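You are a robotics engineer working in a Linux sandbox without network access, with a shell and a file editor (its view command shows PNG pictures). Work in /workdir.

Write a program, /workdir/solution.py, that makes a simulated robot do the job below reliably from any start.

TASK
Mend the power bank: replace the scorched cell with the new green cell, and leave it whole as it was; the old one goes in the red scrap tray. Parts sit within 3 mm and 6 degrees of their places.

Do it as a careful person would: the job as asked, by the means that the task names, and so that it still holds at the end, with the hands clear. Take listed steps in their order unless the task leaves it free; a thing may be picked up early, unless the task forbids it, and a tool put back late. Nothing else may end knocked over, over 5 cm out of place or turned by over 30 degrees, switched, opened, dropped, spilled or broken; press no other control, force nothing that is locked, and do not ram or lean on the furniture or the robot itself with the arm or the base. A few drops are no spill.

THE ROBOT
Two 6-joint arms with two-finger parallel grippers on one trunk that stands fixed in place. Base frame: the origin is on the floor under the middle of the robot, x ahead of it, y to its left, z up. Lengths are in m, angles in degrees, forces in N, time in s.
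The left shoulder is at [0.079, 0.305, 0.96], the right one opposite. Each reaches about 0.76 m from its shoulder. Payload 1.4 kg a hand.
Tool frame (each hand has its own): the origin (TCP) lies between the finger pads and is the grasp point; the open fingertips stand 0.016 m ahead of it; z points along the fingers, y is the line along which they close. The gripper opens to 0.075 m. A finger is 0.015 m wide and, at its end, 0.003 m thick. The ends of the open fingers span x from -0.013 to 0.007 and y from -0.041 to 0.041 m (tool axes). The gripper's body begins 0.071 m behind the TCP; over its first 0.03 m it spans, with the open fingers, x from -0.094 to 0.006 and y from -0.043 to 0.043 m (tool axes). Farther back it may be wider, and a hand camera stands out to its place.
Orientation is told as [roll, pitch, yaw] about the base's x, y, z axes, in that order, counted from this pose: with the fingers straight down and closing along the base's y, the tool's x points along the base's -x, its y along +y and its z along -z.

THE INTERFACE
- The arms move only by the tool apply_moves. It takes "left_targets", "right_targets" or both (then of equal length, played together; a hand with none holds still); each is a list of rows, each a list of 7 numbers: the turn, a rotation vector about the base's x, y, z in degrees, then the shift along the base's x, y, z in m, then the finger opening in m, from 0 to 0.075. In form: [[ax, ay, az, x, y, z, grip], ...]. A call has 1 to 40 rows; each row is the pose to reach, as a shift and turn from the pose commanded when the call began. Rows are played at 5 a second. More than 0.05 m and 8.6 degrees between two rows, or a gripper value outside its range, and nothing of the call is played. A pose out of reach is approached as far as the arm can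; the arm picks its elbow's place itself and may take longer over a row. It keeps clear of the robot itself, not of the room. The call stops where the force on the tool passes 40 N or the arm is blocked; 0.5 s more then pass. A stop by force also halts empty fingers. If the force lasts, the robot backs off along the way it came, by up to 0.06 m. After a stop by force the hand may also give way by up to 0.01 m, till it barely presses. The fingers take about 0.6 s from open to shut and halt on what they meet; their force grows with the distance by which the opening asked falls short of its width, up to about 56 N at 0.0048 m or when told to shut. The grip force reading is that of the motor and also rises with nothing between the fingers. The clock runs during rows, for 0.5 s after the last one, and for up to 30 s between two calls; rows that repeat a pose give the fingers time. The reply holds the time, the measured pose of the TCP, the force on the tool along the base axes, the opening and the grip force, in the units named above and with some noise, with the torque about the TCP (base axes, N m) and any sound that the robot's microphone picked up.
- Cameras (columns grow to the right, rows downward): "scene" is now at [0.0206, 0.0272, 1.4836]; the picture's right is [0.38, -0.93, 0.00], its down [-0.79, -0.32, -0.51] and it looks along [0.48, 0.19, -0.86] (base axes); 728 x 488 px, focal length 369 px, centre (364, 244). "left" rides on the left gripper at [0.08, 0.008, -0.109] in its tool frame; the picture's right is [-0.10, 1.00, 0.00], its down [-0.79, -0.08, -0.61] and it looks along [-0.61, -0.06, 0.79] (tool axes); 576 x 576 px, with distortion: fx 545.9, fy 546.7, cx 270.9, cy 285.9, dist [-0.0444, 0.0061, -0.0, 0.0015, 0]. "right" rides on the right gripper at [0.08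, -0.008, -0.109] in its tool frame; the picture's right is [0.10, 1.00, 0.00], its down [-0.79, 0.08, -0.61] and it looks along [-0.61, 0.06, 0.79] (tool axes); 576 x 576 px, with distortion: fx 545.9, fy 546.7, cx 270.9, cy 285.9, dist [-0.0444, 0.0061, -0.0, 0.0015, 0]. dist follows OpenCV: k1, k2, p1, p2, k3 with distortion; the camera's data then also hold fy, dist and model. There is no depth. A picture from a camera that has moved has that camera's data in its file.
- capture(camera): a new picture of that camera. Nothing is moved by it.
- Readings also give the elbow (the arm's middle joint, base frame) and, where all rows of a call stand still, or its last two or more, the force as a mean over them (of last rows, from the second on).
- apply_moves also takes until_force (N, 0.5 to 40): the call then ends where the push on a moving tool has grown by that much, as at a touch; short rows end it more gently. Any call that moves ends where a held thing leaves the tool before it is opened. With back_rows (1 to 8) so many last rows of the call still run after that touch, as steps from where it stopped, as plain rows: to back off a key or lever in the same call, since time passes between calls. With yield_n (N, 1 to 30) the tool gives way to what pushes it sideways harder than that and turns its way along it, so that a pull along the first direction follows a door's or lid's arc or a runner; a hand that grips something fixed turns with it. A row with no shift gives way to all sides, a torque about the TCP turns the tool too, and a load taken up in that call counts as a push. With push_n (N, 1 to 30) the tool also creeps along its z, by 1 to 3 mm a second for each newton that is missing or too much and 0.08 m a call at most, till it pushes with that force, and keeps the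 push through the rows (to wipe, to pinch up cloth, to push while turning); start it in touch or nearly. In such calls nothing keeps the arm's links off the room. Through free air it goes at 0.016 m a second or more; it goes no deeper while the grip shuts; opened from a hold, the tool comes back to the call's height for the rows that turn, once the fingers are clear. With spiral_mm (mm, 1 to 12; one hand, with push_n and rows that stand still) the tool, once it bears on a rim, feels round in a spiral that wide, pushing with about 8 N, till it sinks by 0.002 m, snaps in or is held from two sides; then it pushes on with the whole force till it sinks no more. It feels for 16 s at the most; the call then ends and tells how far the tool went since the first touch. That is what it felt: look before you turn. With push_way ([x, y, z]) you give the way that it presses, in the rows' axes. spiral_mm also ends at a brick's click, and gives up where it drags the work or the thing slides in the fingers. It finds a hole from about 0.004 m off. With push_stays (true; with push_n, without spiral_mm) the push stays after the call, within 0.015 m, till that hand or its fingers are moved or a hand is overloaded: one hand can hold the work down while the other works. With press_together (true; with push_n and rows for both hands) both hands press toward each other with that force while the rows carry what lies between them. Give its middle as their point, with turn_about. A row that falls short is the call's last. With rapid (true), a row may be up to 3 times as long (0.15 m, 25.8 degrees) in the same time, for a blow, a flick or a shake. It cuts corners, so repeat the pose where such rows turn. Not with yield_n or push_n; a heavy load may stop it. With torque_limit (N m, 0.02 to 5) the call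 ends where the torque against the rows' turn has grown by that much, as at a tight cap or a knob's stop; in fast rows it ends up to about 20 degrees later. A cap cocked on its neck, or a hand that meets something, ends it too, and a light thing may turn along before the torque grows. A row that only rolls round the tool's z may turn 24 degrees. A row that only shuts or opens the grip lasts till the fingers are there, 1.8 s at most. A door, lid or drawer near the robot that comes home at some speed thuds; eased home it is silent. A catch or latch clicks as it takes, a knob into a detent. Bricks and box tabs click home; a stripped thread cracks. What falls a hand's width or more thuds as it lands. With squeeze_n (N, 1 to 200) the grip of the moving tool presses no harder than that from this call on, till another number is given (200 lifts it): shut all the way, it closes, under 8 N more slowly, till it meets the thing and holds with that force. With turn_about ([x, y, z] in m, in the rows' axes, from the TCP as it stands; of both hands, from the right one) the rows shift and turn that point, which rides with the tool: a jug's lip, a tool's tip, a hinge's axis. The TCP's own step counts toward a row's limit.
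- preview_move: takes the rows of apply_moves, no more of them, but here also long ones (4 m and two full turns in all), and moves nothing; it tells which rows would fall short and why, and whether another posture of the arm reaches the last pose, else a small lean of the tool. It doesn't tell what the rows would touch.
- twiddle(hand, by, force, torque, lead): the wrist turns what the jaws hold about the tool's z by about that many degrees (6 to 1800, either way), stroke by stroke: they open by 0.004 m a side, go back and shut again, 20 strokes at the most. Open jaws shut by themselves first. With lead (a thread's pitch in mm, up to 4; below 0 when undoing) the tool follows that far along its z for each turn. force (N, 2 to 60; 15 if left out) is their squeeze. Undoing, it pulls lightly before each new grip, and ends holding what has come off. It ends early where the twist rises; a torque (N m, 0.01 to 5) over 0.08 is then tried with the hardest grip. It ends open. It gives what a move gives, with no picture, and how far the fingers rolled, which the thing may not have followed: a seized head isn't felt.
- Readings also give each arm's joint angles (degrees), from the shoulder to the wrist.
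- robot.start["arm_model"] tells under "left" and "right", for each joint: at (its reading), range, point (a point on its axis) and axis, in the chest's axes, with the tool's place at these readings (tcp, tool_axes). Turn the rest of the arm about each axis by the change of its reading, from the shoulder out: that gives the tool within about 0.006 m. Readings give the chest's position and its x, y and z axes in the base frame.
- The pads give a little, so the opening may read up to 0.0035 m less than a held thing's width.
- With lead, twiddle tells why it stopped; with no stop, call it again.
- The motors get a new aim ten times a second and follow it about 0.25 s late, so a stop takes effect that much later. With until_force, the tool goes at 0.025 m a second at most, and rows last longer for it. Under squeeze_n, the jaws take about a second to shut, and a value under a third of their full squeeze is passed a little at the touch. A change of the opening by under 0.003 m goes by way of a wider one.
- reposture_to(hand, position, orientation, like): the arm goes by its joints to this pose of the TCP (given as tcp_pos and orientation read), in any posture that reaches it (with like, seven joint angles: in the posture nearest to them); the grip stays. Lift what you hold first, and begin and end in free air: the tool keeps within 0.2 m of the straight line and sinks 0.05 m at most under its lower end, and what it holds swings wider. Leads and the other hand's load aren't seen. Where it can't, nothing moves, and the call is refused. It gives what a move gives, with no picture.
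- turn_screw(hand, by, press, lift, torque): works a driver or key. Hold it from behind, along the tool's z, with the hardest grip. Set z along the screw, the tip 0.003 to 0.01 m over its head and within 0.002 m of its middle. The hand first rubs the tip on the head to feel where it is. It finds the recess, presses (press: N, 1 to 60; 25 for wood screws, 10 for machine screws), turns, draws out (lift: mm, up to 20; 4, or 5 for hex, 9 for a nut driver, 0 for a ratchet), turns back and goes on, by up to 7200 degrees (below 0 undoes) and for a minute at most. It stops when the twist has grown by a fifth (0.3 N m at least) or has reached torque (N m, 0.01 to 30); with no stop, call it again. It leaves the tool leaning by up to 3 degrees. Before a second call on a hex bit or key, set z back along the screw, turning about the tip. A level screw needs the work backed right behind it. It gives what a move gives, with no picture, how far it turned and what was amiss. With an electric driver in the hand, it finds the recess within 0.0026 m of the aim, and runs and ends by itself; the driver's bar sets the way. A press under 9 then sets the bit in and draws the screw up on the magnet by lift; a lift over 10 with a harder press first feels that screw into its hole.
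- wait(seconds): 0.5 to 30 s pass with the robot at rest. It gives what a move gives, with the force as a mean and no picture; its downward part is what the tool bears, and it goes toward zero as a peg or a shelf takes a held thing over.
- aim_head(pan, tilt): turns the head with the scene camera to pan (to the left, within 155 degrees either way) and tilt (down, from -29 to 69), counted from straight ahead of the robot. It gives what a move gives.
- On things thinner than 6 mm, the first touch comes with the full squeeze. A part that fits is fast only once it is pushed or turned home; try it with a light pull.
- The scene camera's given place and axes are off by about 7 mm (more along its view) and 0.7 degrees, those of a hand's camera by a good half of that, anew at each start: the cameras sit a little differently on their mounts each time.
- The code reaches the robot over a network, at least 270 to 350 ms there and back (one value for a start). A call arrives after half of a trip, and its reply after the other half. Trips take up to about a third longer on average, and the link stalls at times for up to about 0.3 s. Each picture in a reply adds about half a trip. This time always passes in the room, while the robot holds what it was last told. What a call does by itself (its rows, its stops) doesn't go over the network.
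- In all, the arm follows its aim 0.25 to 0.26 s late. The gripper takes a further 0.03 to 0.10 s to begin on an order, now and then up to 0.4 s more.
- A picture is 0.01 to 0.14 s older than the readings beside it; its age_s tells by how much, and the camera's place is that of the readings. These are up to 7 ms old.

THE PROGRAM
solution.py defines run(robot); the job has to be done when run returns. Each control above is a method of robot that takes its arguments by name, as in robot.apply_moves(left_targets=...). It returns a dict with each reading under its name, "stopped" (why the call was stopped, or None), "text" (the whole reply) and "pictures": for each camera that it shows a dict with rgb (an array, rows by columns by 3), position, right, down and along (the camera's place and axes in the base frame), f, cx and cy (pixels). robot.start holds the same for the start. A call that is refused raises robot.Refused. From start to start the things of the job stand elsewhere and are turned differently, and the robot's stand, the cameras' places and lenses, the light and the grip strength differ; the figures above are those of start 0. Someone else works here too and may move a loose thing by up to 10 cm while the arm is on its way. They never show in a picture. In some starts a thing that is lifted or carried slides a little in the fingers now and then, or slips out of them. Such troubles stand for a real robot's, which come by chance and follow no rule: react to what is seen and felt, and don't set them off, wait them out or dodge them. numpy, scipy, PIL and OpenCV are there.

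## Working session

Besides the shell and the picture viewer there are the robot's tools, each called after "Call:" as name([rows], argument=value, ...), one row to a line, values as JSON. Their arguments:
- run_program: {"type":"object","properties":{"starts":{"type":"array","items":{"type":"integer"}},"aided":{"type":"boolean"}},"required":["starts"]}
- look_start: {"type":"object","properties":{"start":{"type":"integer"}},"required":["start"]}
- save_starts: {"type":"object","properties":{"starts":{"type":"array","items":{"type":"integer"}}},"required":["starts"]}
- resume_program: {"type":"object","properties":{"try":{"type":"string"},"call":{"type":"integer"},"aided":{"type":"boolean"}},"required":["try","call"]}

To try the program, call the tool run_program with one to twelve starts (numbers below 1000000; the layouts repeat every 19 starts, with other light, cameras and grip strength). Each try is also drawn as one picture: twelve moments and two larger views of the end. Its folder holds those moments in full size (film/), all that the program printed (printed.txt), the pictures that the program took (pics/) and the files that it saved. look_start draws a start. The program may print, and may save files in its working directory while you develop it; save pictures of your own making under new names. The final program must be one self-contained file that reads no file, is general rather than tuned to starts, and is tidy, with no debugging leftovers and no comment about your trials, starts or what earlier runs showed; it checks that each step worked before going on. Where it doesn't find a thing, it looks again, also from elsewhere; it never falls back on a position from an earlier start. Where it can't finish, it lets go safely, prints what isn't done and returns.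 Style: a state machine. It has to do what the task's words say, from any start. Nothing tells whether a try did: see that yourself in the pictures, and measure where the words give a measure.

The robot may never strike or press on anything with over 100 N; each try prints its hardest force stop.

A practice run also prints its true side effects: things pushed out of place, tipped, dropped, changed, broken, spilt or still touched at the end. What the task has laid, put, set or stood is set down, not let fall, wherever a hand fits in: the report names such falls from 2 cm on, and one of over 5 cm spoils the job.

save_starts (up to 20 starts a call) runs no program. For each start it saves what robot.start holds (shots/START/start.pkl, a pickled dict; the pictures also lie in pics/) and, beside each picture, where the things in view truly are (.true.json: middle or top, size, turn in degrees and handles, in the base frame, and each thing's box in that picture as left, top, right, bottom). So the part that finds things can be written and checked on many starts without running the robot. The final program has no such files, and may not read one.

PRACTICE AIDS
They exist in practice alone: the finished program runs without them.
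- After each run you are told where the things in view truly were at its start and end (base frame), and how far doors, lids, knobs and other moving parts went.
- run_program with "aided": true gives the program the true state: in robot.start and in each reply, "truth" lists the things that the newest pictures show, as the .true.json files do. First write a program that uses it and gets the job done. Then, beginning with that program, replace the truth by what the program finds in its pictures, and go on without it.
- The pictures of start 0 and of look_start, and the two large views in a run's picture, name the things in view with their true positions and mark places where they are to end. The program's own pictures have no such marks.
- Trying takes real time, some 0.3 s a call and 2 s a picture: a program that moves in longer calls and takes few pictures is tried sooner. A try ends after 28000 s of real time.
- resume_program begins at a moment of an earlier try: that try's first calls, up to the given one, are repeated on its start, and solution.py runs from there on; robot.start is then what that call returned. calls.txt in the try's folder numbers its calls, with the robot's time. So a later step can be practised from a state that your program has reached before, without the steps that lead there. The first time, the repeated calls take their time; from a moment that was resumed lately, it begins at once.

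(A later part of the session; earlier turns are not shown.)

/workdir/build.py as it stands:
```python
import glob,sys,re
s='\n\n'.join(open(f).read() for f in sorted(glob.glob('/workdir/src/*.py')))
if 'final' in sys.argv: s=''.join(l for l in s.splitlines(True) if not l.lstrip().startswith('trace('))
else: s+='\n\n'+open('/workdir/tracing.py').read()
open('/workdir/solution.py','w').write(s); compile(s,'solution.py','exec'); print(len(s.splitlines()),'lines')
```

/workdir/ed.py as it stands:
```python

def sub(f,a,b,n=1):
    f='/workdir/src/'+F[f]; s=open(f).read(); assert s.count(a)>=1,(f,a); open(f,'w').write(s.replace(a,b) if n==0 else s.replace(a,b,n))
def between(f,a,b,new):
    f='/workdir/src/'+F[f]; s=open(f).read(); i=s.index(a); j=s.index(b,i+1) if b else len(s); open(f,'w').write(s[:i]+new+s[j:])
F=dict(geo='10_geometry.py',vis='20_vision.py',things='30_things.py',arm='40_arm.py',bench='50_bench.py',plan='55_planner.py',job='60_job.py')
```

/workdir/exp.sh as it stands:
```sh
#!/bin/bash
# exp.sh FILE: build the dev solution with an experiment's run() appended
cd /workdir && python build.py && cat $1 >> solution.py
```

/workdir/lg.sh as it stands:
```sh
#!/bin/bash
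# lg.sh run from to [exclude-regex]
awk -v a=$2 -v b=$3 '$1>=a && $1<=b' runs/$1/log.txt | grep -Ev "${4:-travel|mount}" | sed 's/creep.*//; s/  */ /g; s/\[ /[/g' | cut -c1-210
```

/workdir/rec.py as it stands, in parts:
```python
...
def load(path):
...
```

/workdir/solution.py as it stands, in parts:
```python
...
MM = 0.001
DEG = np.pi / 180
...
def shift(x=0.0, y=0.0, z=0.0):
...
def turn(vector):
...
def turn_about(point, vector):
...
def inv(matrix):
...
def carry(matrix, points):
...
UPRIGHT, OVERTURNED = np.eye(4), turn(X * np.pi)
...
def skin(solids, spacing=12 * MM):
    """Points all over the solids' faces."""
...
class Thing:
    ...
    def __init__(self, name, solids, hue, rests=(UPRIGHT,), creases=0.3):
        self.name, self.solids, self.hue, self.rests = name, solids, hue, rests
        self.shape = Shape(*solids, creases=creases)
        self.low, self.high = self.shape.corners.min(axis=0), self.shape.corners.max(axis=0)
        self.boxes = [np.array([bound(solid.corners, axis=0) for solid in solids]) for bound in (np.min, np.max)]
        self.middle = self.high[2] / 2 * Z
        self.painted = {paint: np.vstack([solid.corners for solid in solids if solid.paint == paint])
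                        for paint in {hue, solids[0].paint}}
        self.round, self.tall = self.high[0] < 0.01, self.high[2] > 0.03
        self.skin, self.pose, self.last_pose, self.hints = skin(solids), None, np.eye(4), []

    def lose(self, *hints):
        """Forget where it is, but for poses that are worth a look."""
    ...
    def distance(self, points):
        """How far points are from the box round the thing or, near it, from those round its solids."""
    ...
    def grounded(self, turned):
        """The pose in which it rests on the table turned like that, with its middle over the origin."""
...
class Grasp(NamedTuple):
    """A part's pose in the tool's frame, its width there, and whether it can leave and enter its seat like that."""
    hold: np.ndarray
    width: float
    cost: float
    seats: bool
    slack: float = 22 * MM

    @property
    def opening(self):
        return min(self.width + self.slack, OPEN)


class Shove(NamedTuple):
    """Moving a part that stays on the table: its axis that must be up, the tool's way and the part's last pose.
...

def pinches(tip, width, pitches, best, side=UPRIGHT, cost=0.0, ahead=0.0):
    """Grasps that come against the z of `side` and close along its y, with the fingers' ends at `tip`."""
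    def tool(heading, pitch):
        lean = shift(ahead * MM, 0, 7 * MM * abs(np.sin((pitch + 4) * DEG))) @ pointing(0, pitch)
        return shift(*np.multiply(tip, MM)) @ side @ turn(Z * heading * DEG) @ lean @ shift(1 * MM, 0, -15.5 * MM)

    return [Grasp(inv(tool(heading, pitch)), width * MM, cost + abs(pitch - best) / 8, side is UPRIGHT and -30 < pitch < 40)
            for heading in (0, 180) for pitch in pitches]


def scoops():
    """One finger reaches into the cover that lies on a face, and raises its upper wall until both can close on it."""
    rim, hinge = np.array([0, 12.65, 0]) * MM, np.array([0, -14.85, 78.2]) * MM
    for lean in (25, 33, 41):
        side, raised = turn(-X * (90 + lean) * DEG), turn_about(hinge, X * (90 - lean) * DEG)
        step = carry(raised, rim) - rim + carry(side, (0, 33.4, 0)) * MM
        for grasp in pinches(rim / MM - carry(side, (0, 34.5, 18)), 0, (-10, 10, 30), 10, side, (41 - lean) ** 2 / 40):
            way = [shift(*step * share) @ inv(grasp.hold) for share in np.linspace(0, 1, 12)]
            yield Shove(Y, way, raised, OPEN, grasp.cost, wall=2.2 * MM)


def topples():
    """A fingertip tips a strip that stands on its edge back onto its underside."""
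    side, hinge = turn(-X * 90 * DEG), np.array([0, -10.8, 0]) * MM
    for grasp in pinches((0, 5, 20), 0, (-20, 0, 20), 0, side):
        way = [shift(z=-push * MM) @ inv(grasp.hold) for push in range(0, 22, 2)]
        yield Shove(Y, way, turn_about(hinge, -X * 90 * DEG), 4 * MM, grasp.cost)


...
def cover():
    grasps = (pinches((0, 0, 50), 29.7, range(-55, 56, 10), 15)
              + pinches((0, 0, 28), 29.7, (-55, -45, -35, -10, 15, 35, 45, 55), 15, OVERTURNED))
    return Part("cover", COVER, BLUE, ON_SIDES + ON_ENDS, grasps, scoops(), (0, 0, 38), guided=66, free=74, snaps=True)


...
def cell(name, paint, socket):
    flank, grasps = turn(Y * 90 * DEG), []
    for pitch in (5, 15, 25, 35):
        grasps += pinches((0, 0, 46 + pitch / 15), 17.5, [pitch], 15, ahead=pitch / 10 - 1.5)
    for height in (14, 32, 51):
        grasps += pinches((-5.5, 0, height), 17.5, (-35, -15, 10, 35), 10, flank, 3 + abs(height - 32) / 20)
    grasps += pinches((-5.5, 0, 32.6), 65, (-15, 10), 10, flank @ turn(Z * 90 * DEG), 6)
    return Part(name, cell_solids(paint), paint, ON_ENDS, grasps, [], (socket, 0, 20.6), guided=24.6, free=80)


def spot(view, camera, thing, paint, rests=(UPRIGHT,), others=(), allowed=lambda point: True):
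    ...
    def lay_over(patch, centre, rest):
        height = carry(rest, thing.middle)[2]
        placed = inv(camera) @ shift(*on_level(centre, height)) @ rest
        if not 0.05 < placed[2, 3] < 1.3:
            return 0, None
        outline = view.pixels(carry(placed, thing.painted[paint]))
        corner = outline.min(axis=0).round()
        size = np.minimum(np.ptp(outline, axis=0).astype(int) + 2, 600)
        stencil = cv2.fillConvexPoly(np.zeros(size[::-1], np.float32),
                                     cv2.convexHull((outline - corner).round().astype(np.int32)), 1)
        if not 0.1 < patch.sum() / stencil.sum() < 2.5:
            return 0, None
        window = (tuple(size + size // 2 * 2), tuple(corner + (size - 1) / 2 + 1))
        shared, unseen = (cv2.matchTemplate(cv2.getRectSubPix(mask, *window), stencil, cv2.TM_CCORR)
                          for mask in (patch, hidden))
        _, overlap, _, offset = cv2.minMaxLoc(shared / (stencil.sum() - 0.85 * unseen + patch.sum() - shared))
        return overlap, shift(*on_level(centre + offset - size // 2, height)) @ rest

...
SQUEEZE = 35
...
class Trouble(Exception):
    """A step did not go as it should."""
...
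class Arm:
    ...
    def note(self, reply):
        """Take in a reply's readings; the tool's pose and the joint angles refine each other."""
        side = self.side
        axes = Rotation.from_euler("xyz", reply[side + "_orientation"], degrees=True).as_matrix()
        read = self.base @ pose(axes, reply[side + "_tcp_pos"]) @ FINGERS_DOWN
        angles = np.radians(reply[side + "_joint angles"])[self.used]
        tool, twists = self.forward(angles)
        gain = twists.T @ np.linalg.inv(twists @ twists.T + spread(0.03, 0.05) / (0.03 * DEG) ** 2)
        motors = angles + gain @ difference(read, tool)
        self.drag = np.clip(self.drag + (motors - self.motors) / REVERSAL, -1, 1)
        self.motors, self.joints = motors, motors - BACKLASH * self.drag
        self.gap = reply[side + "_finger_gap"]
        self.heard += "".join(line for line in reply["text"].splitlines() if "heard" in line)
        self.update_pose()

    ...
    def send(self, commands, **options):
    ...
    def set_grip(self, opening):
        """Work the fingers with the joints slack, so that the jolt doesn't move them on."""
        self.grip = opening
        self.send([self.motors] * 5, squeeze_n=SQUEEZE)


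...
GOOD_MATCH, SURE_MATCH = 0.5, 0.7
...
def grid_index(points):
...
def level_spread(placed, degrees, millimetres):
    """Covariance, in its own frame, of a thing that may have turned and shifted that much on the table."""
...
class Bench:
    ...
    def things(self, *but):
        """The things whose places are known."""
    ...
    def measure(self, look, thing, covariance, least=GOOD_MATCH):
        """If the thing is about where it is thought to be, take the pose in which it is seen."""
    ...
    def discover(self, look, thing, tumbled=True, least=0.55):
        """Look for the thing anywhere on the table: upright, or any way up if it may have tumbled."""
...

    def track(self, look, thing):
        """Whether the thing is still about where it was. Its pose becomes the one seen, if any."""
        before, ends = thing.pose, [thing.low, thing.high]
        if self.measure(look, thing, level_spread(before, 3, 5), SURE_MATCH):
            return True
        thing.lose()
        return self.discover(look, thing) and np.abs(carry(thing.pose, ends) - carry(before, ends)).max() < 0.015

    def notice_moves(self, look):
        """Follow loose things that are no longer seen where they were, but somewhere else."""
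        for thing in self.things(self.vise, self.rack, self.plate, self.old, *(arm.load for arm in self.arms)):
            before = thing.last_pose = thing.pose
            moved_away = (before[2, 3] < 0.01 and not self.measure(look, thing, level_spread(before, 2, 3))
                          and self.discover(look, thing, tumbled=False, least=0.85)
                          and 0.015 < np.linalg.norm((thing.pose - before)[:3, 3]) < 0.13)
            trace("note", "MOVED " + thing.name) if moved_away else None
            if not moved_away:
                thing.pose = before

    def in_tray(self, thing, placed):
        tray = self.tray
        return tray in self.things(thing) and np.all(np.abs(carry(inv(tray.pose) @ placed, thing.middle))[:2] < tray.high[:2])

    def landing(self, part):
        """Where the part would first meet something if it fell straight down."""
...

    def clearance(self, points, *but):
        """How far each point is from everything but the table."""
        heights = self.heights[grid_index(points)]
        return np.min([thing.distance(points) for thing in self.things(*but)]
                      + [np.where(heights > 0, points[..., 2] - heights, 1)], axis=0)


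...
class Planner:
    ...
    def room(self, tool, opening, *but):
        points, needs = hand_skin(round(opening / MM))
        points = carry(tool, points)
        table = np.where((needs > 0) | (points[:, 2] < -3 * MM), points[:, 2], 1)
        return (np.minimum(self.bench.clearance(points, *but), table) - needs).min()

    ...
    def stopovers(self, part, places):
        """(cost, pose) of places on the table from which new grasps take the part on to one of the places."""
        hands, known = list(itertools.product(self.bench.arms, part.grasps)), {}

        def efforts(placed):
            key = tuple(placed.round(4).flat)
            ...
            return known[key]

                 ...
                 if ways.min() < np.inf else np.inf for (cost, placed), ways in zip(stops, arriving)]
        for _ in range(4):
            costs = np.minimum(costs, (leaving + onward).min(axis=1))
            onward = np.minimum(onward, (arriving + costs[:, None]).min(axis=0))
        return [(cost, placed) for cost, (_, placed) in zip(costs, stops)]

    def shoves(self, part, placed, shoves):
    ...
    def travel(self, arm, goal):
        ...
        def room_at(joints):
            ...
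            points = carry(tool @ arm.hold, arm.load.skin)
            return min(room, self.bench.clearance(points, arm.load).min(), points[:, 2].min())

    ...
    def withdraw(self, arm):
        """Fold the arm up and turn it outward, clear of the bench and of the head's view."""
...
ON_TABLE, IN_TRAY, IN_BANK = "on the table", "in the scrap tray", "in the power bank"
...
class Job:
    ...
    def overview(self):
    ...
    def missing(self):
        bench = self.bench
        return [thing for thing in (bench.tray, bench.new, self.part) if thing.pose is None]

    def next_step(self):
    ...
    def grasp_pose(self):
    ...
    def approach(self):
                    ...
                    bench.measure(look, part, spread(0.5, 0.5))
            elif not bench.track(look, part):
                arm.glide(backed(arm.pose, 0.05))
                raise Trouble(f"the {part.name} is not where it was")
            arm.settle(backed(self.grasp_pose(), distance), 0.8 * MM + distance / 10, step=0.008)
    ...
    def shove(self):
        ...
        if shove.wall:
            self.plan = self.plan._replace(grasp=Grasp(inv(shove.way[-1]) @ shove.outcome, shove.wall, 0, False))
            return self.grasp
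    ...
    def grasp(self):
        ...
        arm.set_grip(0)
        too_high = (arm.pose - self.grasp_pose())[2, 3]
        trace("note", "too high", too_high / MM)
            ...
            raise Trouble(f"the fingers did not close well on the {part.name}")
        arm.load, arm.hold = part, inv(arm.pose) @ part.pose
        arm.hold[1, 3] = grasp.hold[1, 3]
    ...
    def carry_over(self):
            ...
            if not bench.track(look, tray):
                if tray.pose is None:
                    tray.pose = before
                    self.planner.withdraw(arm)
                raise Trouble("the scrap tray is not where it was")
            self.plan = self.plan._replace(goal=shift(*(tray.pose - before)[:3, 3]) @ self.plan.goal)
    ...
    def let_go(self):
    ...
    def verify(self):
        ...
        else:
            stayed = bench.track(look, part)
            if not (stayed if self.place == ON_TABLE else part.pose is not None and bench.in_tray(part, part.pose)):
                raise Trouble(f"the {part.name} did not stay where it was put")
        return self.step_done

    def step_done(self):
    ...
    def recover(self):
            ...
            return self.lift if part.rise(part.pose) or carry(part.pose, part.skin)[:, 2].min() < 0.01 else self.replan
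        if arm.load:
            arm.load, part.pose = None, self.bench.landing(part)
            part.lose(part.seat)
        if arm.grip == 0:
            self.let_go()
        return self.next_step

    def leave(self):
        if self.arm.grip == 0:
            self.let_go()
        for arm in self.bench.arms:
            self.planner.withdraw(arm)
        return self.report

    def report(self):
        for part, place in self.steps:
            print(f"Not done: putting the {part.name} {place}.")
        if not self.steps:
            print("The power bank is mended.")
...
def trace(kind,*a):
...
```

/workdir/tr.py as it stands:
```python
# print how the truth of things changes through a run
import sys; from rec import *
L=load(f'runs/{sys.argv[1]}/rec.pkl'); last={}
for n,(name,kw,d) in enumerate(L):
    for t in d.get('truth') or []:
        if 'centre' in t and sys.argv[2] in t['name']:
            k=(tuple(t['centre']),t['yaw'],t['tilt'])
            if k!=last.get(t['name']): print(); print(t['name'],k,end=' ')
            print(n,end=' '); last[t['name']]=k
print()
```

View /workdir/v/a.png

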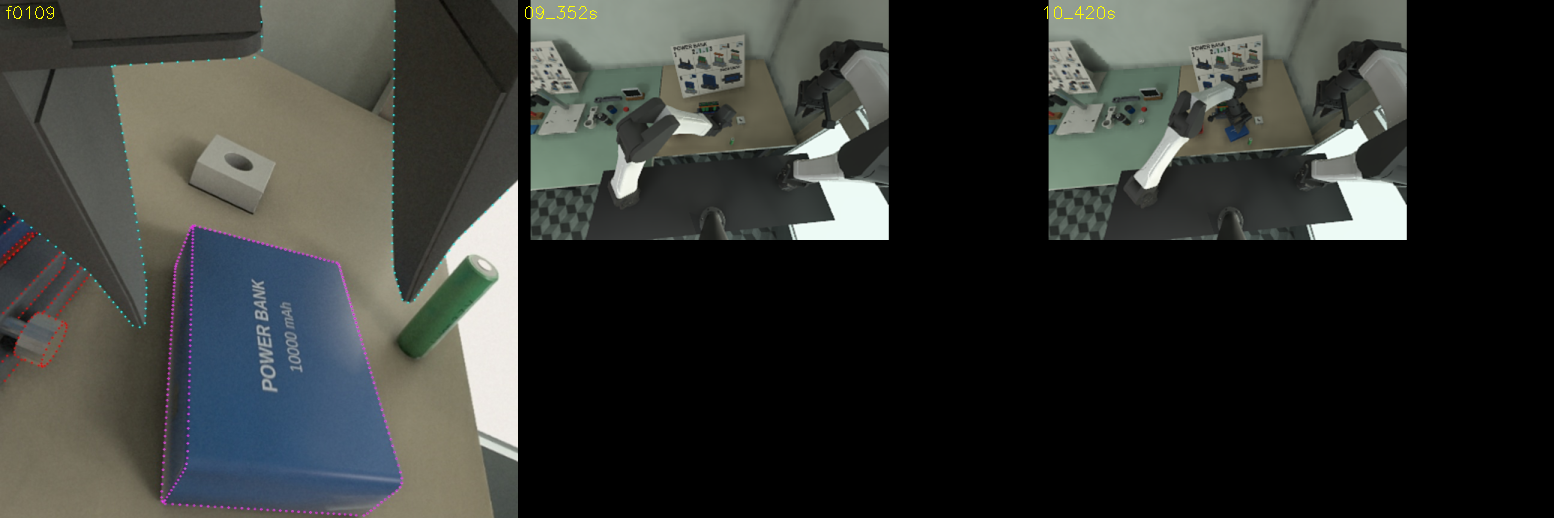

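```bash
cd /workdir && export OMP_NUM_THREADS=1 OPENBLAS_NUM_THREADS=1 && cat > p.py <<'E'
from ed import *
between('things','    for lean in (25, 33, 41):','def topples','''    for lean in (25, 33, 41, 49, 57):
        side = turn(-X * (90 + lean) * DEG)
        depth, opening = 18 / np.cos(lean * DEG), 7 + 26 / np.sin(lean * DEG)
        tilts = [turn_about(hinge, X * tilt * DEG) for tilt in np.linspace(0, 90 - lean, 16)]
        swings = np.array([carry(tilt, rim) - rim for tilt in tilts])
        lags = np.maximum((swings[-1] - swings) @ side[:3, 1] + (opening / 2 - 4.1) * MM, -3 * MM)
        tip = rim / MM - carry(side, (0, opening / 2 - 3, depth))
        for grasp in pinches(tip, 0, (-10, 10, 30), 10, side, (49 - lean) ** 2 / 64):
            way = [shift(*swing + lag * side[:3, 1]) @ inv(grasp.hold) for swing, lag in zip(swings, lags)]
            yield Shove(Y, way, tilts[-1], opening * MM, grasp.cost, wall=2.2 * MM)


''')
sub('things','if not 0.1 < patch.sum() / stencil.sum() < 2.5:','if not 0.1 * stencil.sum() < patch.sum() < 2.5 * stencil.sum():')
sub('arm','''        self.gap = reply[side + "_finger_gap"]
''','''        self.gap, self.squeeze = reply[side + "_finger_gap"], reply[side + "_grip_force"]
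''')
sub('arm','''        self.send([self.motors] * 5, squeeze_n=SQUEEZE)
''','''        for _ in range(4):
            self.send([self.motors] * 5, squeeze_n=SQUEEZE)
            if abs(self.gap - opening) < 1 * MM or not opening and self.squeeze > SQUEEZE / 3:
                break
''')
between('bench','    def track(','    def notice_moves','''    def track(self, look, thing):
        """Whether the thing is still about where it was. Its pose becomes the one seen; else it is lost."""
        before, ends = thing.pose, [thing.low, thing.high]
        if self.measure(look, thing, level_spread(before, 3, 5), SURE_MATCH):
            return True
        thing.lose()
        if self.discover(look, thing) and np.abs(carry(thing.pose, ends) - carry(before, ends)).max() > 0.015:
            thing.pose, thing.hints = None, [before, thing.pose]
        return thing.pose is not None

''')
sub('bench','''    def clearance(self, points, *but):
        """How far each point is from everything but the table."""
        heights = self.heights[grid_index(points)]
        return np.min([thing.distance(points) for thing in self.things(*but)]
''','''    def clearance(self, points, *but, berth=0.0):
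        """How far each point is from everything but the table, less a berth round loose cells."""
        heights = self.heights[grid_index(points)]
        return np.min([thing.distance(points) - berth * (thing.round and not thing.seated) for thing in self.things(*but)]
''')
sub('plan','self.bench.clearance(points, *but), table)','self.bench.clearance(points, *but, berth=8 * MM), table)')
sub('plan','self.bench.clearance(points, arm.load).min()','self.bench.clearance(points, arm.load, berth=8 * MM).min()')
sub('job','''                if tray.pose is None:
                    tray.pose = before
                    self.planner.withdraw(arm)
''','''                tray.pose = tray.hints[-1]
                self.planner.withdraw(arm)
''')
sub('job','''        else:
            stayed = bench.track(look, part)
            if not (stayed if self.place == ON_TABLE else part.pose is not None and bench.in_tray(part, part.pose)):
                raise Trouble(f"the {part.name} did not stay where it was put")
''','''        elif not bench.track(look, part):
            raise Trouble(f"the {part.name} did not stay where it was put")
''')
sub('job','''        if arm.grip == 0:
            self.let_go()
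        return self.next_step
''','''        if arm.grip == 0:
            self.let_go()
            if part.pose is not None and not part.seated:
                part.lose()
        return self.next_step
''')
E
PYTHONPATH=. python p.py; python - <<'E'
from dev import *
for s in list(scoops())[1::6]:
    P=cover().grounded(turn(X*90*DEG)); o=s.opening/2
    print(round(s.opening/MM),[ (min((carry(P@w,(0,k*o,.016)) for k in(-1,1)),key=lambda p:p[2])[1:]/MM).round() for w in s.way[::3]], (carry(P@s.outcome,(0,.01265,0))[1:]/MM).round(),(carry(inv(s.way[-1])@s.outcome,(0,.01375,0))/MM).round(1))
E
./exp.sh e4.py; echo 'SETUP=lambda g:([0],1,(.45,1))' >> solution.py
```

```text
69 [array([31., 10.]), array([23., 27.]), array([11., 42.]), array([-4., 54.]), array([-7., 55.]), array([-9., 51.])] [-31.  83.] [-4.2  0.  -2.4]
55 [array([28., 10.]), array([21., 25.]), array([11., 39.]), array([-1., 50.]), array([-7., 52.]), array([-9., 49.])] [-20.  81.] [-4.4 -0.  -4. ]
47 [array([24., 10.]), array([18., 23.]), array([10., 35.]), array([ 1., 45.]), array([-4., 48.]), array([-7., 45.])] [-9. 77.] [-4.8  0.  -6.3]
41 [array([19., 10.]), array([14., 21.]), array([ 8., 31.]), array([ 1., 40.]), array([-3., 42.]), array([-5., 40.])] [ 2. 72.] [-5.5 -0.  -9.9]
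38 [array([12., 10.]), array([ 9., 19.]), array([ 4., 27.]), array([-2., 35.]), array([-3., 35.]), array([-6., 33.])] [12. 66.] [ -6.4   0.  -15.4]
1903 lines
```

```bash
cd /workdir && echo "    robot.aim_head(pan=-150,tilt=-25)" >> e4.py && ./exp.sh e4.py; echo 'SETUP=lambda g:([0],1,(.45,1))' >> solution.py
```

```text
1903 lines
```

Call:
run_program(starts=[57,58,62,65,71,72,59,69], aided=true)

```text
start 57: the program ran to its end; ended at 393 s after 133 calls; force stops 0; side effects: none; picture: runs/019_start57/film.png
truly, at the start (base frame, m): new green cell middle [0.456, 0.149, 0.763], turned -107.0 degrees; blue cover middle [0.467, 0.283, 0.807], turned -45.0 degrees; red scrap tray top [0.269, 0.368, 0.734], turned -45.0 degrees; red scrap tray middle [0.269, 0.368, 0.742], turned -45.0 degrees; power bank leaflet middle [0.614, 0.469, 0.863], turned -50.0 degrees; silver lens adapter middle [0.099, 0.629, 0.742], turned -45.0 degrees; red column knob middle [0.159, 0.689, 0.739], turned -45.0 degrees; white cell holder middle [0.544, 0.106, 0.739], turned -45.0 degrees
truly, at the end (base frame, m): new green cell middle [0.456, 0.149, 0.763], turned -107.0 degrees; blue cover middle [0.321, 0.17, 0.769], turned -45.0 degrees
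left 0

start 58: the program ran to its end; ended at 380 s after 120 calls; force stops 0; side effects: none; picture: runs/019_start58/film.png
truly, at the start (base frame, m): new green cell middle [0.495, 0.121, 0.763], turned 28.0 degrees; blue cover middle [0.48, -0.03, 0.807], turned -90.0 degrees; red scrap tray top [0.354, -0.076, 0.734], turned 15.0 degrees; red scrap tray middle [0.354, -0.076, 0.742], turned 15.0 degrees; white cell holder middle [0.41, -0.21, 0.739], turned -90.0 degrees
truly, at the end (base frame, m): green cell middle [0.48, -0.019, 0.783], turned -90.0 degrees; new green cell middle [0.495, 0.121, 0.763], turned 28.0 degrees; green cell middle [0.48, -0.061, 0.783], turned -90.0 degrees; orange contact bridge middle [0.48, -0.03, 0.82], turned -90.0 degrees; charging board middle [0.48, -0.03, 0.834], turned -90.0 degrees; blue cover middle [0.564, -0.246, 0.769], turned -60.0 degrees; scorched cell middle [0.48, -0.04, 0.783], turned -90.0 degrees; red scrap tray top [0.354, -0.076, 0.734], turned 15.0 degrees; white cell holder middle [0.41, -0.21, 0.739], turned -90.0 degrees; red scrap tray middle [0.354, -0.076, 0.742], turned 15.0 degrees
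left 0

start 62: the program ran to its end; ended at 421 s after 137 calls; force stops 0; side effects: none; picture: runs/019_start62/film.png
truly, at the start (base frame, m): new green cell middle [0.48, -0.171, 0.763], turned -26.0 degrees; blue cover middle [0.48, -0.03, 0.807], turned -90.0 degrees; red scrap tray top [0.4, 0.17, 0.734], turned -90.0 degrees; white cell holder middle [0.41, -0.21, 0.739], turned -90.0 degrees; red scrap tray middle [0.4, 0.17, 0.742], turned -90.0 degrees; power bank leaflet middle [0.66, -0.032, 0.863], turned -84.0 degrees
truly, at the end (base frame, m): green cell middle [0.48, 0.002, 0.783], turned -90.0 degrees; green cell middle [0.48, -0.019, 0.783], turned -90.0 degrees; new green cell middle [0.48, -0.171, 0.763], turned -26.0 degrees; green cell middle [0.48, -0.061, 0.783], turned -90.0 degrees; orange contact bridge middle [0.48, -0.03, 0.82], turned -90.0 degrees; charging board middle [0.48, -0.03, 0.834], turned -90.0 degrees; blue cover middle [0.325, -0.03, 0.769], turned -60.0 degrees; scorched cell middle [0.48, -0.04, 0.783], turned -90.0 degrees; white cell holder middle [0.41, -0.21, 0.739], turned -90.0 degrees
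left 0

start 65: the program ran to its end; ended at 536 s after 170 calls; force stops 0; side effects: pb cover on the floor; picture: runs/019_start65/film.png
truly, at the start (base frame, m): new green cell middle [0.582, 0.304, 0.763], turned 3.0 degrees; blue cover middle [0.431, 0.389, 0.807], turned -45.0 degrees; red scrap tray top [0.233, 0.474, 0.734], turned -45.0 degrees; red scrap tray middle [0.233, 0.474, 0.742], turned -45.0 degrees; zoom lens middle [0.007, 0.792, 0.776], turned -45.0 degrees
truly, at the end (base frame, m): red scrap tray top [0.233, 0.474, 0.734], turned -45.0 degrees; red scrap tray middle [0.233, 0.474, 0.742], turned -45.0 degrees
left 1

start 71: the program ran to its end; ended at 418 s after 136 calls; force stops 0; side effects: none; picture: runs/019_start71/film.png
truly, at the start (base frame, m): new green cell middle [0.278, -0.134, 0.763], turned 117.0 degrees; blue cover middle [0.48, -0.03, 0.807], turned -90.0 degrees; red scrap tray top [0.4, 0.17, 0.734], turned -90.0 degrees; white cell holder middle [0.41, -0.21, 0.739], turned -90.0 degrees; red scrap tray middle [0.4, 0.17, 0.742], turned -90.0 degrees
truly, at the end (base frame, m): green cell middle [0.48, -0.019, 0.783], turned -90.0 degrees; new green cell middle [0.278, -0.134, 0.763], turned 117.0 degrees; green cell middle [0.48, -0.061, 0.783], turned -90.0 degrees; orange contact bridge middle [0.48, -0.03, 0.82], turned -90.0 degrees; charging board middle [0.48, -0.03, 0.834], turned -90.0 degrees; blue cover middle [0.355, -0.001, 0.769], turned -90.0 degrees; scorched cell middle [0.48, -0.04, 0.783], turned -90.0 degrees; white cell holder middle [0.41, -0.21, 0.739], turned -90.0 degrees; red scrap tray middle [0.4, 0.17, 0.742],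 turned -90.0 degrees
left 0

start 72: the program ran to its end; ended at 278 s after 85 calls; force stops 0; side effects: none; picture: runs/019_start72/film.png
truly, at the start (base frame, m): new green cell middle [0.449, -0.176, 0.763], turned 121.0 degrees; blue cover middle [0.53, -0.18, 0.807], turned -90.0 degrees; red scrap tray top [0.45, 0.02, 0.734], turned -90.0 degrees; red scrap tray middle [0.45, 0.02, 0.742], turned -90.0 degrees; white cell holder middle [0.46, -0.36, 0.739], turned -90.0 degrees; silver lens adapter middle [0.515, 0.325, 0.742], turned -90.0 degrees
truly, at the end (base frame, m): new green cell middle [0.436, -0.144, 0.739], turned -3.0 degrees; blue cover middle [0.373, -0.22, 0.745], turned -53.0 degrees; red scrap tray top [0.45, 0.02, 0.734], turned -90.0 degrees; silver lens adapter middle [0.515, 0.325, 0.742], turned -90.0 degrees; white cell holder middle [0.46, -0.36, 0.739], turned -90.0 degrees; red scrap tray middle [0.45, 0.02, 0.742], turned -90.0 degrees
left 1

start 59: the program ran to its end; ended at 387 s after 131 calls; force stops 0; side effects: none; picture: runs/019_start59/film.png
truly, at the start (base frame, m): new green cell middle [0.457, 0.403, 0.763], turned 137.0 degrees; blue cover middle [0.431, 0.247, 0.807], turned -45.0 degrees; red scrap tray top [0.233, 0.332, 0.734], turned -45.0 degrees; red scrap tray middle [0.233, 0.332, 0.742], turned -45.0 degrees; power bank leaflet middle [0.584, 0.496, 0.863], turned -53.0 degrees; silver lens adapter middle [0.064, 0.594, 0.742], turned -45.0 degrees; red column knob middle [0.124, 0.654, 0.739], turned -45.0 degrees; zoom lens middle [0.007, 0.651, 0.776], turned -45.0 degrees; white cell holder middle [0.509, 0.071, 0.739],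 turned -45.0 degrees
truly, at the end (base frame, m): blue cover middle [0.341, 0.117, 0.769], turned -75.0 degrees
left 0

start 69: the program ran to its end; ended at 387 s after 128 calls; force stops 0; side effects: none; picture: runs/019_start69/film.png
truly, at the start (base frame, m): new green cell middle [0.578, 0.287, 0.763], turned 108.0 degrees; blue cover middle [0.431, 0.318, 0.807], turned -45.0 degrees; red scrap tray top [0.233, 0.403, 0.734], turned -45.0 degrees; red scrap tray middle [0.233, 0.403, 0.742], turned -45.0 degrees; white cell holder middle [0.509, 0.141, 0.739], turned -45.0 degrees; power bank leaflet middle [0.626, 0.455, 0.863], turned -41.0 degrees
truly, at the end (base frame, m): blue cover middle [0.347, 0.181, 0.769], turned -74.0 degrees
left 0
```

```bash
cd /workdir && cat > st.sh <<'E'
#!/bin/bash
python story.py "$@" | sed -E 's/the fingers did not close well on the [a-z ]*/badclose /g; s/the (cover|charging board|contact bridge|new cell|scorched cell) //g; s/neither hand can put[a-z ]*/noplan /g; s/was stopped in row//g; s/slipped out of the[a-z ]*/slip /g; s/is not where it was/gone/g; s/did not stay where[a-z ]*/nostay /g'
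E
chmod +x st.sh; ./st.sh 019 all 30
```

```text
# 019_start57 cpu 161 l2>+z0 
  22 DROP cover [-21 -97 135] !26 slip (-y0 m0.73 [-55 -102 13]) r17>-z41 r16>-z41 SHOVE@53 (-z0 m0.64 [249 -134 37]) l38>+x0 (+x0 m0.64 [-37 -145 58]) r15>+z0
# 019_start58 cpu 177 r3>+z0 
  25 DROP cover [-89 -100 125] !29 slip (-y0 m0.61 [-131 -89 15]) r3>-z40 SHOVE@43 (-z0 m0.53 [-117 -131 39]) l27>-x0 l25>-x0 (-x0 m0.72 [-101 -126 57]) r10>+z0
# 019_start59 cpu 176 l1>+z0 
  23 DROP cover [0 -86 151] !27 slip (+y0 m0.74 [-10 -124 14]) l12>-z24 SHOVE@43 !47 slip (+y0 m0.64 [-32 -175 13]) l14>-z32 SHOVE@62 (-z0 m0.58 [-1 -154 38]) l24>-x0 (-x0 m0.62 [-58 -149 57]) l10>+z0
# 019_start62 cpu 185 (+z0 m0.79 [-206 -79 11]) r3>+z0 
  33 DROP cover [1 -130 153] !37 slip (+y0 m0.83 [69 -169 14]) l5>-z40 l4>-z40 SHOVE@62 (-z0 m0.60 [0 -131 38]) r21>+x0 (+x0 m0.64 [121 -145 57]) r6>+z0
# 019_start65 cpu 154 l1>+z0 
  23 DROP cover [1 -63 153] !26 slip (+y0 m0.67 [32 -156 14]) l4>-z32 SHOVE@41 !44 badclose (+y0 m0.67 [33 -173 14]) l14>-z32 SHOVE@59 !62 badclose (+y1 m0.69 [43 -191 13]) l11>-z40 !73 gone (+y0 m0.64 [91 -152 15]) l4>-z33 SHOVE@85 !88 slip (+y0 m0.68 [105 -204 16]) l1>+y41 SHOVE@103 !106 slip 
  The cover is nowhere to be seen.
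# 019_start69 cpu 171 l1>+z0 
  23 DROP cover [-4 -76 129] !26 slip (-y0 m0.63 [-60 -95 14]) l24>-z25 SHOVE@41 !44 badclose (-y0 m0.72 [-59 -119 15]) l14>-z25 SHOVE@59 (-z0 m0.58 [15 -150 38]) l22>-x0 (-x0 m0.58 [2 -148 58]) l8>+z0
# 019_start71 cpu 165 (+z0 m0.83 [-204 -79 12]) r3>+z0 
  30 DROP cover [-15 -73 144] !33 slip (-y23 m0.94 [35 -73 26]) r30>-y41 SHOVE@51 !58 there is no clear way for the right arm (-z0 m0.68 [-37 -146 39]) l29>+x0 l26>+x0 (+x0 m0.64 [-18 -144 58]) r7>+z0
# 019_start72 cpu 175 (+z0 m0.78 [-204 -80 12]) r8>+z0 
  28 DROP cover [-4 -144 145] !32 slip (-y0 m0.86 [28 -138 14]) r14>-y41 SHOVE@46 !52 there is no clear way for the right arm
```

```bash
cd /workdir && cat > tr2.py <<'E'
# tr2.py RUN NAME a b: truth in the vise frame, with the log's tool position and gap
import sys,pickle,numpy as np,re
f=open(f'runs/{sys.argv[1]}/rec.pkl','rb'); a,b=int(sys.argv[3]),int(sys.argv[4]); mv={}
for l in open(f'runs/{sys.argv[1]}/log.txt'):
    if m:=re.match(r' *(\d+) +mv . \d+ t \S+ (\[.*?\]) F.*gap (\S+ \S+)',l): mv[int(m[1])]=re.sub(r'\.\d?| (?= )','',m[2])+' gap '+m[3]
for n in range(b+1):
    name,kw,d=pickle.load(f)
    if n==0: c=[t for t in d['truth'] if t['name']=='blue cover'][0]; y=np.radians(c['yaw']); R=np.array([[np.cos(y),np.sin(y),0],[-np.sin(y),np.cos(y),0],[0,0,1]])
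    t=[t for t in d.get('truth') or [] if 'centre' in t and sys.argv[2] in t['name']]
    if n>=a and n in mv: print(n,mv[n],*(['true',((R@(np.array(t[0]['centre'])-[*c['centre'][:2],.73]))*1000).round().astype(int),t[0]['yaw']-c['yaw'],t[0]['tilt']] if t else []))
E
python tr2.py 019_start65 cover 41 44;python tr2.py 019_start65 cover 59 62; python tr2.py 019_start65 cover 103 106; echo; python tr2.py 019_start59 cover 62 66; echo;  python tr2.py 019_start72 cover 44 54; python tr.py 019_start72 new | cut -c1-80;  ./lg.sh 019_start72 48 56 "mv|vise|measure|==" | cut -c1-150
```

```text
41 [ 24 -145 39] gap 54.6 0.1 true [  30 -158   15] 11.0 90
42 [ 31 -181 79] gap 54.9 0.2 true [  35 -187   31] 12.0 117
43 [ 31 -181 79] gap 13.0 0.2 true [  38 -199   36] 12.0 128
44 [ 33 -188 85] gap 1.8 34.1 true [  39 -203   40] 12.0 144
59 [ 24 -162 39] gap 54.9 0.1 true [  31 -174   15] 13.0 90
60 [ 34 -196 79] gap 54.9 0.2 true [  40 -204   30] 13.0 115
61 [ 36 -195 79 ] gap 13.0 0.1 true [  43 -217   34] 13.0 125
62 [ 39 -204 86] gap 1.8 34.6 true [  45 -221   40] 14.0 143
103 [ 96 -191 38] gap 41.1 0.1 true [ 105 -206   15] 18.0 90
104 [ 104 -213 69] gap 41.1 0.1 true [ -76 -222 -690] 193.0 177
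105 [ 106 -212 71] gap 0.0 0.0 true [ -77 -220 -691] 193.0 180
106 [ 108 -211 90 ] gap 0.0 0.0 true [ -77 -220 -691] 193.0 180

62 [ -31 -162 38] gap 55.3 0.1 true [ -34 -174   15] -23.0 90
63 [ -46 -195 76] gap 55.3 0.1 true [ -45 -196   32] -24.0 120
64 [ -45 -194 76] gap 7.5 0.2 true [ -49 -207   38] -24.0 135
65 [ -48 -197 79] gap 2.0 31.8 true [ -49 -206   41] -22.0 146
66 [ -47 -198 97 ] gap 2.0 32.4 true [ -47 -206   58] -22.0 147

45 [ 39 -147 34] gap 41.2 0.1 true [  28 -140   15] 36.0 90
46 [ 39 -149 33] gap 41.2 0.1 true [  28 -140   15] 36.0 90
47 [ 25 -132 63] gap 41.2 0.2 true [  21 -130   30] 36.0 114
48 [ 24 -132 63] gap 2.0 30.3 true [  19 -126   37] 37.0 131
49 [ 24 -134 79] gap 2.0 36.3 true [  18 -128   53] 37.0 131

new green cell ((0.449, -0.176, 0.763), 121.0, 0) 0 1 2 3 4 5 6 7 8 9 10 11 12 1
new green cell ((0.431, -0.148, 0.74), -9.0, 88) 29 
new green cell ((0.431, -0.149, 0.739), -9.0, 90) 30 31 32 33 34 35 36 37 38 39 
new green cell ((0.435, -0.145, 0.739), -4.0, 90) 47 
new green cell ((0.436, -0.144, 0.739), -3.0, 90) 48 49 50 51 52 53 54 55 56 57 
 48 too high -0.79
 50 hold cover 0.84 [1.41 0.46 -0.27 1.22 -0.2 -3.33] 0.83 [0.3 0.25 -0.5 2.36 -0.02 -3.82] mid [18.51 -127.05 51.98] TRUE [18. -128. 53.] yaw 37.0 ti
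 52 sightings new cell TRUE [-36. -94. 9.] yaw 87.0 tilt 90
 52 plan cover 27.8 right tool z [-0.6 0.48 -0.64] at [0.1 -14.01 13.75] goal -z0 [174. 47. 0. 80. -160. 78.]
 52 travel right 13.84 [-7.6 -10.33 20.1 ]
 52 TROUBLE there is no clear way for the right arm
 54 sightings new cell TRUE [-36. -94. 9.] yaw 87.0 tilt 90
 54 plan cover 27.85 right tool z [-0.6 0.48 -0.64] at [0.1 -14.01 13.75] goal -z0 [180. 0. 0. -8. -184. 78.]
 54 travel right 13.84 [-7.6 -10.33 20.1 ]
 54 TROUBLE there is no clear way for the right arm
 56 sightings new cell TRUE [-36. -94. 9.] yaw 87.0 tilt 90
 56 plan cover 28.51 right tool z [-0.6 0.48 -0.64] at [0.1 -14.01 13.75] goal -z0 [174. -47. -0. 212. 44. 78.]
 56 travel right 16.59 [-7.6 -10.5 20.1]
 56 TROUBLE there is no clear way for the right arm
```

```bash
cd /workdir && export OMP_NUM_THREADS=1 OPENBLAS_NUM_THREADS=1 && cat > p.py <<'E'
from ed import *
between('job','        too_high = (arm.pose','        arm.load, arm.hold = part','''        off_level = abs(arm.pose - self.grasp_pose())[2, 3] * isinstance(grasp, Grasp)
        trace("note", "too high", (arm.pose - self.grasp_pose())[2, 3] / MM)
        if abs(arm.gap - grasp.width) > 3.5 * MM or off_level > grasp.leeway:
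            raise Trouble(f"the fingers did not close well on the {part.name}")
'''.replace(' * isinstance(grasp, Grasp)',''))
sub('things','''    """A part's pose in the tool's frame, its width there, and whether it can leave and enter its seat like that."""
    hold: np.ndarray
    width: float
    cost: float
    seats: bool
''','''    """A part's pose in the tool's frame, its width there, and whether it can leave and enter its seat like that.

    The fingers may close higher or lower by `leeway`, and open wider than the part by `slack`.
    """
    hold: np.ndarray
    width: float
    cost: float
    seats: bool
    leeway: float
''')
sub('things','def pinches(tip, width, pitches, best, side=UPRIGHT, cost=0.0, ahead=0.0):','def pinches(tip, width, pitches, best, side=UPRIGHT, cost=0.0, ahead=0.0, leeway=2.3):')
sub('things','''    return [Grasp(inv(tool(heading, pitch)), width * MM, cost + abs(pitch - best) / 8, side is UPRIGHT and -30 < pitch < 40)
''','''    return [Grasp(inv(tool(heading, pitch)), width * MM, cost + abs(pitch - best) / 8,
                  side is UPRIGHT and -30 < pitch < 40, leeway * MM)
''')
sub('things','range(-55, 56, 10), 15)','range(-55, 56, 10), 15, leeway=7)')
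sub('things','35, 45, 55), 15, OVERTURNED))','35, 45, 55), 15, OVERTURNED, leeway=7))')
sub('things','ahead=pitch / 10 - 1.5)','ahead=pitch / 10 - 1.5, leeway=6)')
sub('job','shove.wall, 0, False))','shove.wall, 0, False, 1))')
between('bench','    def notice_moves','    def in_tray','''    def loose(self):
        """The things of the job that lie about on the table."""
        return [thing for thing in self.things(self.vise, self.rack, self.plate, self.old, *(arm.load for arm in self.arms))
                if not thing.seated]

    def notice_moves(self, look):
        """Follow loose things that are no longer seen where they were, but somewhere else."""
        for thing in self.loose():
            before = thing.last_pose = thing.pose
            if not self.measure(look, thing, level_spread(before, 2, 3)):
                self.discover(look, thing, tumbled=False, least=0.85)
            if not 0.015 < np.linalg.norm((thing.pose - before)[:3, 3]) < 0.13:
                thing.pose = before
            trace("note", "MOVED " + thing.name) if thing.pose is not before else None

''')
sub('things','''        self.skin, self.pose, self.last_pose, self.hints = skin(solids), None, np.eye(4), []
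''','''        self.skin, self.seated = skin(solids), False
        self.pose, self.last_pose, self.hints = None, np.eye(4), []
''')
sub('job','''        return [thing for thing in (bench.tray, bench.new, self.part) if thing.pose is None]
''','''        return [thing for thing in (bench.tray, *map(first, self.steps)) if thing.pose is None and not thing.seated]
''')
sub('job','''        if arm.load:
            arm.load, part.pose = None, self.bench.landing(part)
            part.lose(part.seat)
        if arm.grip == 0:
            self.let_go()
            if part.pose is not None and not part.seated:
                part.lose()
        return self.next_step
''','''        if arm.load:
            arm.load, part.pose = None, self.bench.landing(part)
            part.lose(part.seat)
            return self.take_stock
        if arm.grip == 0:
            self.let_go()
            if part.pose is not None and not part.seated:
                part.lose()
        return self.next_step

    def take_stock(self):
        """After a part has fallen, see what it has knocked aside."""
        self.let_go()
        look = self.overview()
        for thing in self.bench.loose():
            self.bench.track(look, thing)
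        return self.next_step
''')
E
PYTHONPATH=. python p.py; ./exp.sh e4.py; echo 'SETUP=lambda g:([1,2],3,(.35,1))' >> solution.py
```

```text
1922 lines
```

Call:
run_program(starts=[57,58,59,60,62,65,69,71,72,86], aided=true)

```text
start 57: the program ran to its end; ended at 512 s after 148 calls; force stops 0; side effects: none; picture: runs/020_start57/film.png
truly, at the start (base frame, m): new green cell middle [0.456, 0.149, 0.763], turned -107.0 degrees; blue cover middle [0.467, 0.283, 0.807], turned -45.0 degrees; red scrap tray top [0.269, 0.368, 0.734], turned -45.0 degrees; red scrap tray middle [0.269, 0.368, 0.742], turned -45.0 degrees; power bank leaflet middle [0.614, 0.469, 0.863], turned -50.0 degrees; silver lens adapter middle [0.099, 0.629, 0.742], turned -45.0 degrees; red column knob middle [0.159, 0.689, 0.739], turned -45.0 degrees; white cell holder middle [0.544, 0.106, 0.739], turned -45.0 degrees
truly, at the end (base frame, m): green cell middle [0.444, 0.305, 0.783], turned -45.0 degrees; orange contact bridge middle [0.467, 0.283, 0.82], turned -45.0 degrees; charging board middle [0.442, 0.391, 0.738], turned 32.0 degrees; power bank leaflet middle [0.614, 0.469, 0.863], turned -50.0 degrees
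left 2

start 58: the program ran to its end; ended at 296 s after 131 calls; force stops 0; side effects: none; picture: runs/020_start58/film.png
truly, at the start (base frame, m): new green cell middle [0.495, 0.121, 0.763], turned 28.0 degrees; blue cover middle [0.48, -0.03, 0.807], turned -90.0 degrees; red scrap tray top [0.354, -0.076, 0.734], turned 15.0 degrees; red scrap tray middle [0.354, -0.076, 0.742], turned 15.0 degrees; white cell holder middle [0.41, -0.21, 0.739], turned -90.0 degrees
truly, at the end (base frame, m): new green cell middle [0.495, 0.121, 0.763], turned 28.0 degrees; orange contact bridge middle [0.566, -0.25, 0.734], turned -90.0 degrees; charging board middle [0.511, -0.231, 0.738], turned -90.0 degrees; blue cover middle [0.352, 0.086, 0.769], turned -88.0 degrees; red scrap tray top [0.354, -0.076, 0.734], turned 15.0 degrees; white cell holder middle [0.41, -0.21, 0.739], turned -90.0 degrees; red scrap tray middle [0.354, -0.076, 0.742], turned 15.0 degrees
left 0

start 59: the program ran to its end; ended at 296 s after 128 calls; force stops 0; side effects: none; picture: runs/020_start59/film.png
truly, at the start (base frame, m): new green cell middle [0.457, 0.403, 0.763], turned 137.0 degrees; blue cover middle [0.431, 0.247, 0.807], turned -45.0 degrees; red scrap tray top [0.233, 0.332, 0.734], turned -45.0 degrees; red scrap tray middle [0.233, 0.332, 0.742], turned -45.0 degrees; power bank leaflet middle [0.584, 0.496, 0.863], turned -53.0 degrees; silver lens adapter middle [0.064, 0.594, 0.742], turned -45.0 degrees; red column knob middle [0.124, 0.654, 0.739], turned -45.0 degrees; zoom lens middle [0.007, 0.651, 0.776], turned -45.0 degrees; white cell holder middle [0.509, 0.071, 0.739], turned -45.0 degrees
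truly, at the end (base frame, m): green cell middle [0.409, 0.27, 0.783], turned -45.0 degrees; new green cell middle [0.458, 0.409, 0.763], turned 157.0 degrees; orange contact bridge middle [0.346, 0.464, 0.734], turned -15.0 degrees; charging board middle [0.614, 0.152, 0.738], turned -45.0 degrees; power bank leaflet middle [0.584, 0.496, 0.863], turned -53.0 degrees
left 0

start 60: the program ran to its end; ended at 490 s after 194 calls; force stops 0; side effects: none; picture: runs/020_start60/film.png
truly, at the start (base frame, m): new green cell middle [0.29, -0.147, 0.763], turned 127.0 degrees; blue cover middle [0.48, -0.03, 0.807], turned -90.0 degrees; red scrap tray top [0.4, 0.17, 0.734], turned -90.0 degrees; white cell holder middle [0.41, -0.21, 0.739], turned -90.0 degrees; red scrap tray middle [0.4, 0.17, 0.742], turned -90.0 degrees; power bank leaflet middle [0.693, -0.106, 0.863], turned -70.0 degrees
truly, at the end (base frame, m): new green cell middle [0.29, -0.147, 0.763], turned 127.0 degrees; charging board middle [0.517, -0.233, 0.738], turned -120.0 degrees; blue cover middle [0.349, -0.002, 0.769], turned -90.0 degrees; red scrap tray top [0.4, 0.17, 0.734], turned -90.0 degrees; white cell holder middle [0.41, -0.21, 0.739], turned -90.0 degrees; red scrap tray middle [0.4, 0.17, 0.742], turned -90.0 degrees
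left 0

start 62: the program ran to its end; ended at 321 s after 120 calls; force stops 0; side effects: none; picture: runs/020_start62/film.png
truly, at the start (base frame, m): new green cell middle [0.48, -0.171, 0.763], turned -26.0 degrees; blue cover middle [0.48, -0.03, 0.807], turned -90.0 degrees; red scrap tray top [0.4, 0.17, 0.734], turned -90.0 degrees; white cell holder middle [0.41, -0.21, 0.739], turned -90.0 degrees; red scrap tray middle [0.4, 0.17, 0.742], turned -90.0 degrees; power bank leaflet middle [0.66, -0.032, 0.863], turned -84.0 degrees
truly, at the end (base frame, m): new green cell middle [0.48, -0.171, 0.763], turned -26.0 degrees; orange contact bridge middle [0.561, -0.172, 0.734], turned -80.0 degrees; charging board middle [0.336, -0.181, 0.738], turned -90.0 degrees; blue cover middle [0.349, -0.031, 0.769], turned -90.0 degrees; red scrap tray top [0.4, 0.17, 0.734], turned -90.0 degrees; white cell holder middle [0.41, -0.21, 0.739], turned -90.0 degrees; red scrap tray middle [0.4, 0.17, 0.742], turned -90.0 degrees
left 1

start 65: the program ran to its end; ended at 312 s after 131 calls; force stops 0; side effects: none; picture: runs/020_start65/film.png
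truly, at the start (base frame, m): new green cell middle [0.582, 0.304, 0.763], turned 3.0 degrees; blue cover middle [0.431, 0.389, 0.807], turned -45.0 degrees; red scrap tray top [0.233, 0.474, 0.734], turned -45.0 degrees; red scrap tray middle [0.233, 0.474, 0.742], turned -45.0 degrees; zoom lens middle [0.007, 0.792, 0.776], turned -45.0 degrees
truly, at the end (base frame, m): orange contact bridge middle [0.328, 0.553, 0.734], turned -45.0 degrees; charging board middle [0.392, 0.575, 0.738], turned -45.0 degrees; red scrap tray middle [0.233, 0.474, 0.742], turned -45.0 degrees
left 0

start 69: the program ran to its end; ended at 700 s after 201 calls; force stops 0; side effects: none; picture: runs/020_start69/film.png
truly, at the start (base frame, m): new green cell middle [0.578, 0.287, 0.763], turned 108.0 degrees; blue cover middle [0.431, 0.318, 0.807], turned -45.0 degrees; red scrap tray top [0.233, 0.403, 0.734], turned -45.0 degrees; red scrap tray middle [0.233, 0.403, 0.742], turned -45.0 degrees; white cell holder middle [0.509, 0.141, 0.739], turned -45.0 degrees; power bank leaflet middle [0.626, 0.455, 0.863], turned -41.0 degrees
truly, at the end (base frame, m): green cell middle [0.409, 0.34, 0.783], turned -45.0 degrees; green cell middle [0.424, 0.326, 0.783], turned -45.0 degrees; orange contact bridge middle [0.431, 0.318, 0.82], turned -45.0 degrees; charging board middle [0.447, 0.433, 0.738], turned -16.0 degrees
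left 2

start 71: the program ran to its end; ended at 422 s after 172 calls; force stops 0; side effects: none; picture: runs/020_start71/film.png
truly, at the start (base frame, m): new green cell middle [0.278, -0.134, 0.763], turned 117.0 degrees; blue cover middle [0.48, -0.03, 0.807], turned -90.0 degrees; red scrap tray top [0.4, 0.17, 0.734], turned -90.0 degrees; white cell holder middle [0.41, -0.21, 0.739], turned -90.0 degrees; red scrap tray middle [0.4, 0.17, 0.742], turned -90.0 degrees
truly, at the end (base frame, m): charging board middle [0.526, -0.231, 0.738], turned -120.0 degrees; blue cover middle [0.353, -0.001, 0.769], turned -90.0 degrees; red scrap tray top [0.4, 0.17, 0.734], turned -90.0 degrees; white cell holder middle [0.41, -0.21, 0.739], turned -90.0 degrees; red scrap tray middle [0.4, 0.17, 0.742], turned -90.0 degrees
left 0

start 72: the program ran to its end; ended at 425 s after 171 calls; force stops 0; side effects: none; picture: runs/020_start72/film.png
truly, at the start (base frame, m): new green cell middle [0.449, -0.176, 0.763], turned 121.0 degrees; blue cover middle [0.53, -0.18, 0.807], turned -90.0 degrees; red scrap tray top [0.45, 0.02, 0.734], turned -90.0 degrees; red scrap tray middle [0.45, 0.02, 0.742], turned -90.0 degrees; white cell holder middle [0.46, -0.36, 0.739], turned -90.0 degrees; silver lens adapter middle [0.515, 0.325, 0.742], turned -90.0 degrees
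truly, at the end (base frame, m): new green cell middle [0.449, -0.176, 0.763], turned 121.0 degrees; charging board middle [0.559, -0.376, 0.738], turned -90.0 degrees; blue cover middle [0.371, -0.257, 0.769], turned -60.0 degrees; red scrap tray top [0.45, 0.02, 0.734], turned -90.0 degrees; silver lens adapter middle [0.515, 0.325, 0.742], turned -90.0 degrees; white cell holder middle [0.46, -0.36, 0.739], turned -90.0 degrees; red scrap tray middle [0.45, 0.02, 0.742], turned -90.0 degrees
left 0

start 86: the program ran to its end; ended at 357 s after 147 calls; force stops 0; side effects: none; picture: runs/020_start86/film.png
truly, at the start (base frame, m): new green cell middle [0.606, 0.275, 0.763], turned 98.0 degrees; blue cover middle [0.502, 0.247, 0.807], turned -45.0 degrees; red scrap tray top [0.457, 0.122, 0.734], turned 162.0 degrees; red scrap tray middle [0.457, 0.122, 0.742], turned 162.0 degrees; white cell holder middle [0.58, 0.071, 0.739], turned -45.0 degrees; red column knob middle [0.194, 0.654, 0.739], turned -45.0 degrees
truly, at the end (base frame, m): orange contact bridge middle [0.383, 0.354, 0.734], turned 75.0 degrees; charging board middle [0.457, 0.417, 0.738], turned -45.0 degrees; blue cover middle [0.326, 0.252, 0.769], turned -75.0 degrees; small monitor middle [0.29, 0.693, 0.775], turned -45.0 degrees; wooden monitor holder middle [0.29, 0.693, 0.739], turned -45.0 degrees
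left 0
```

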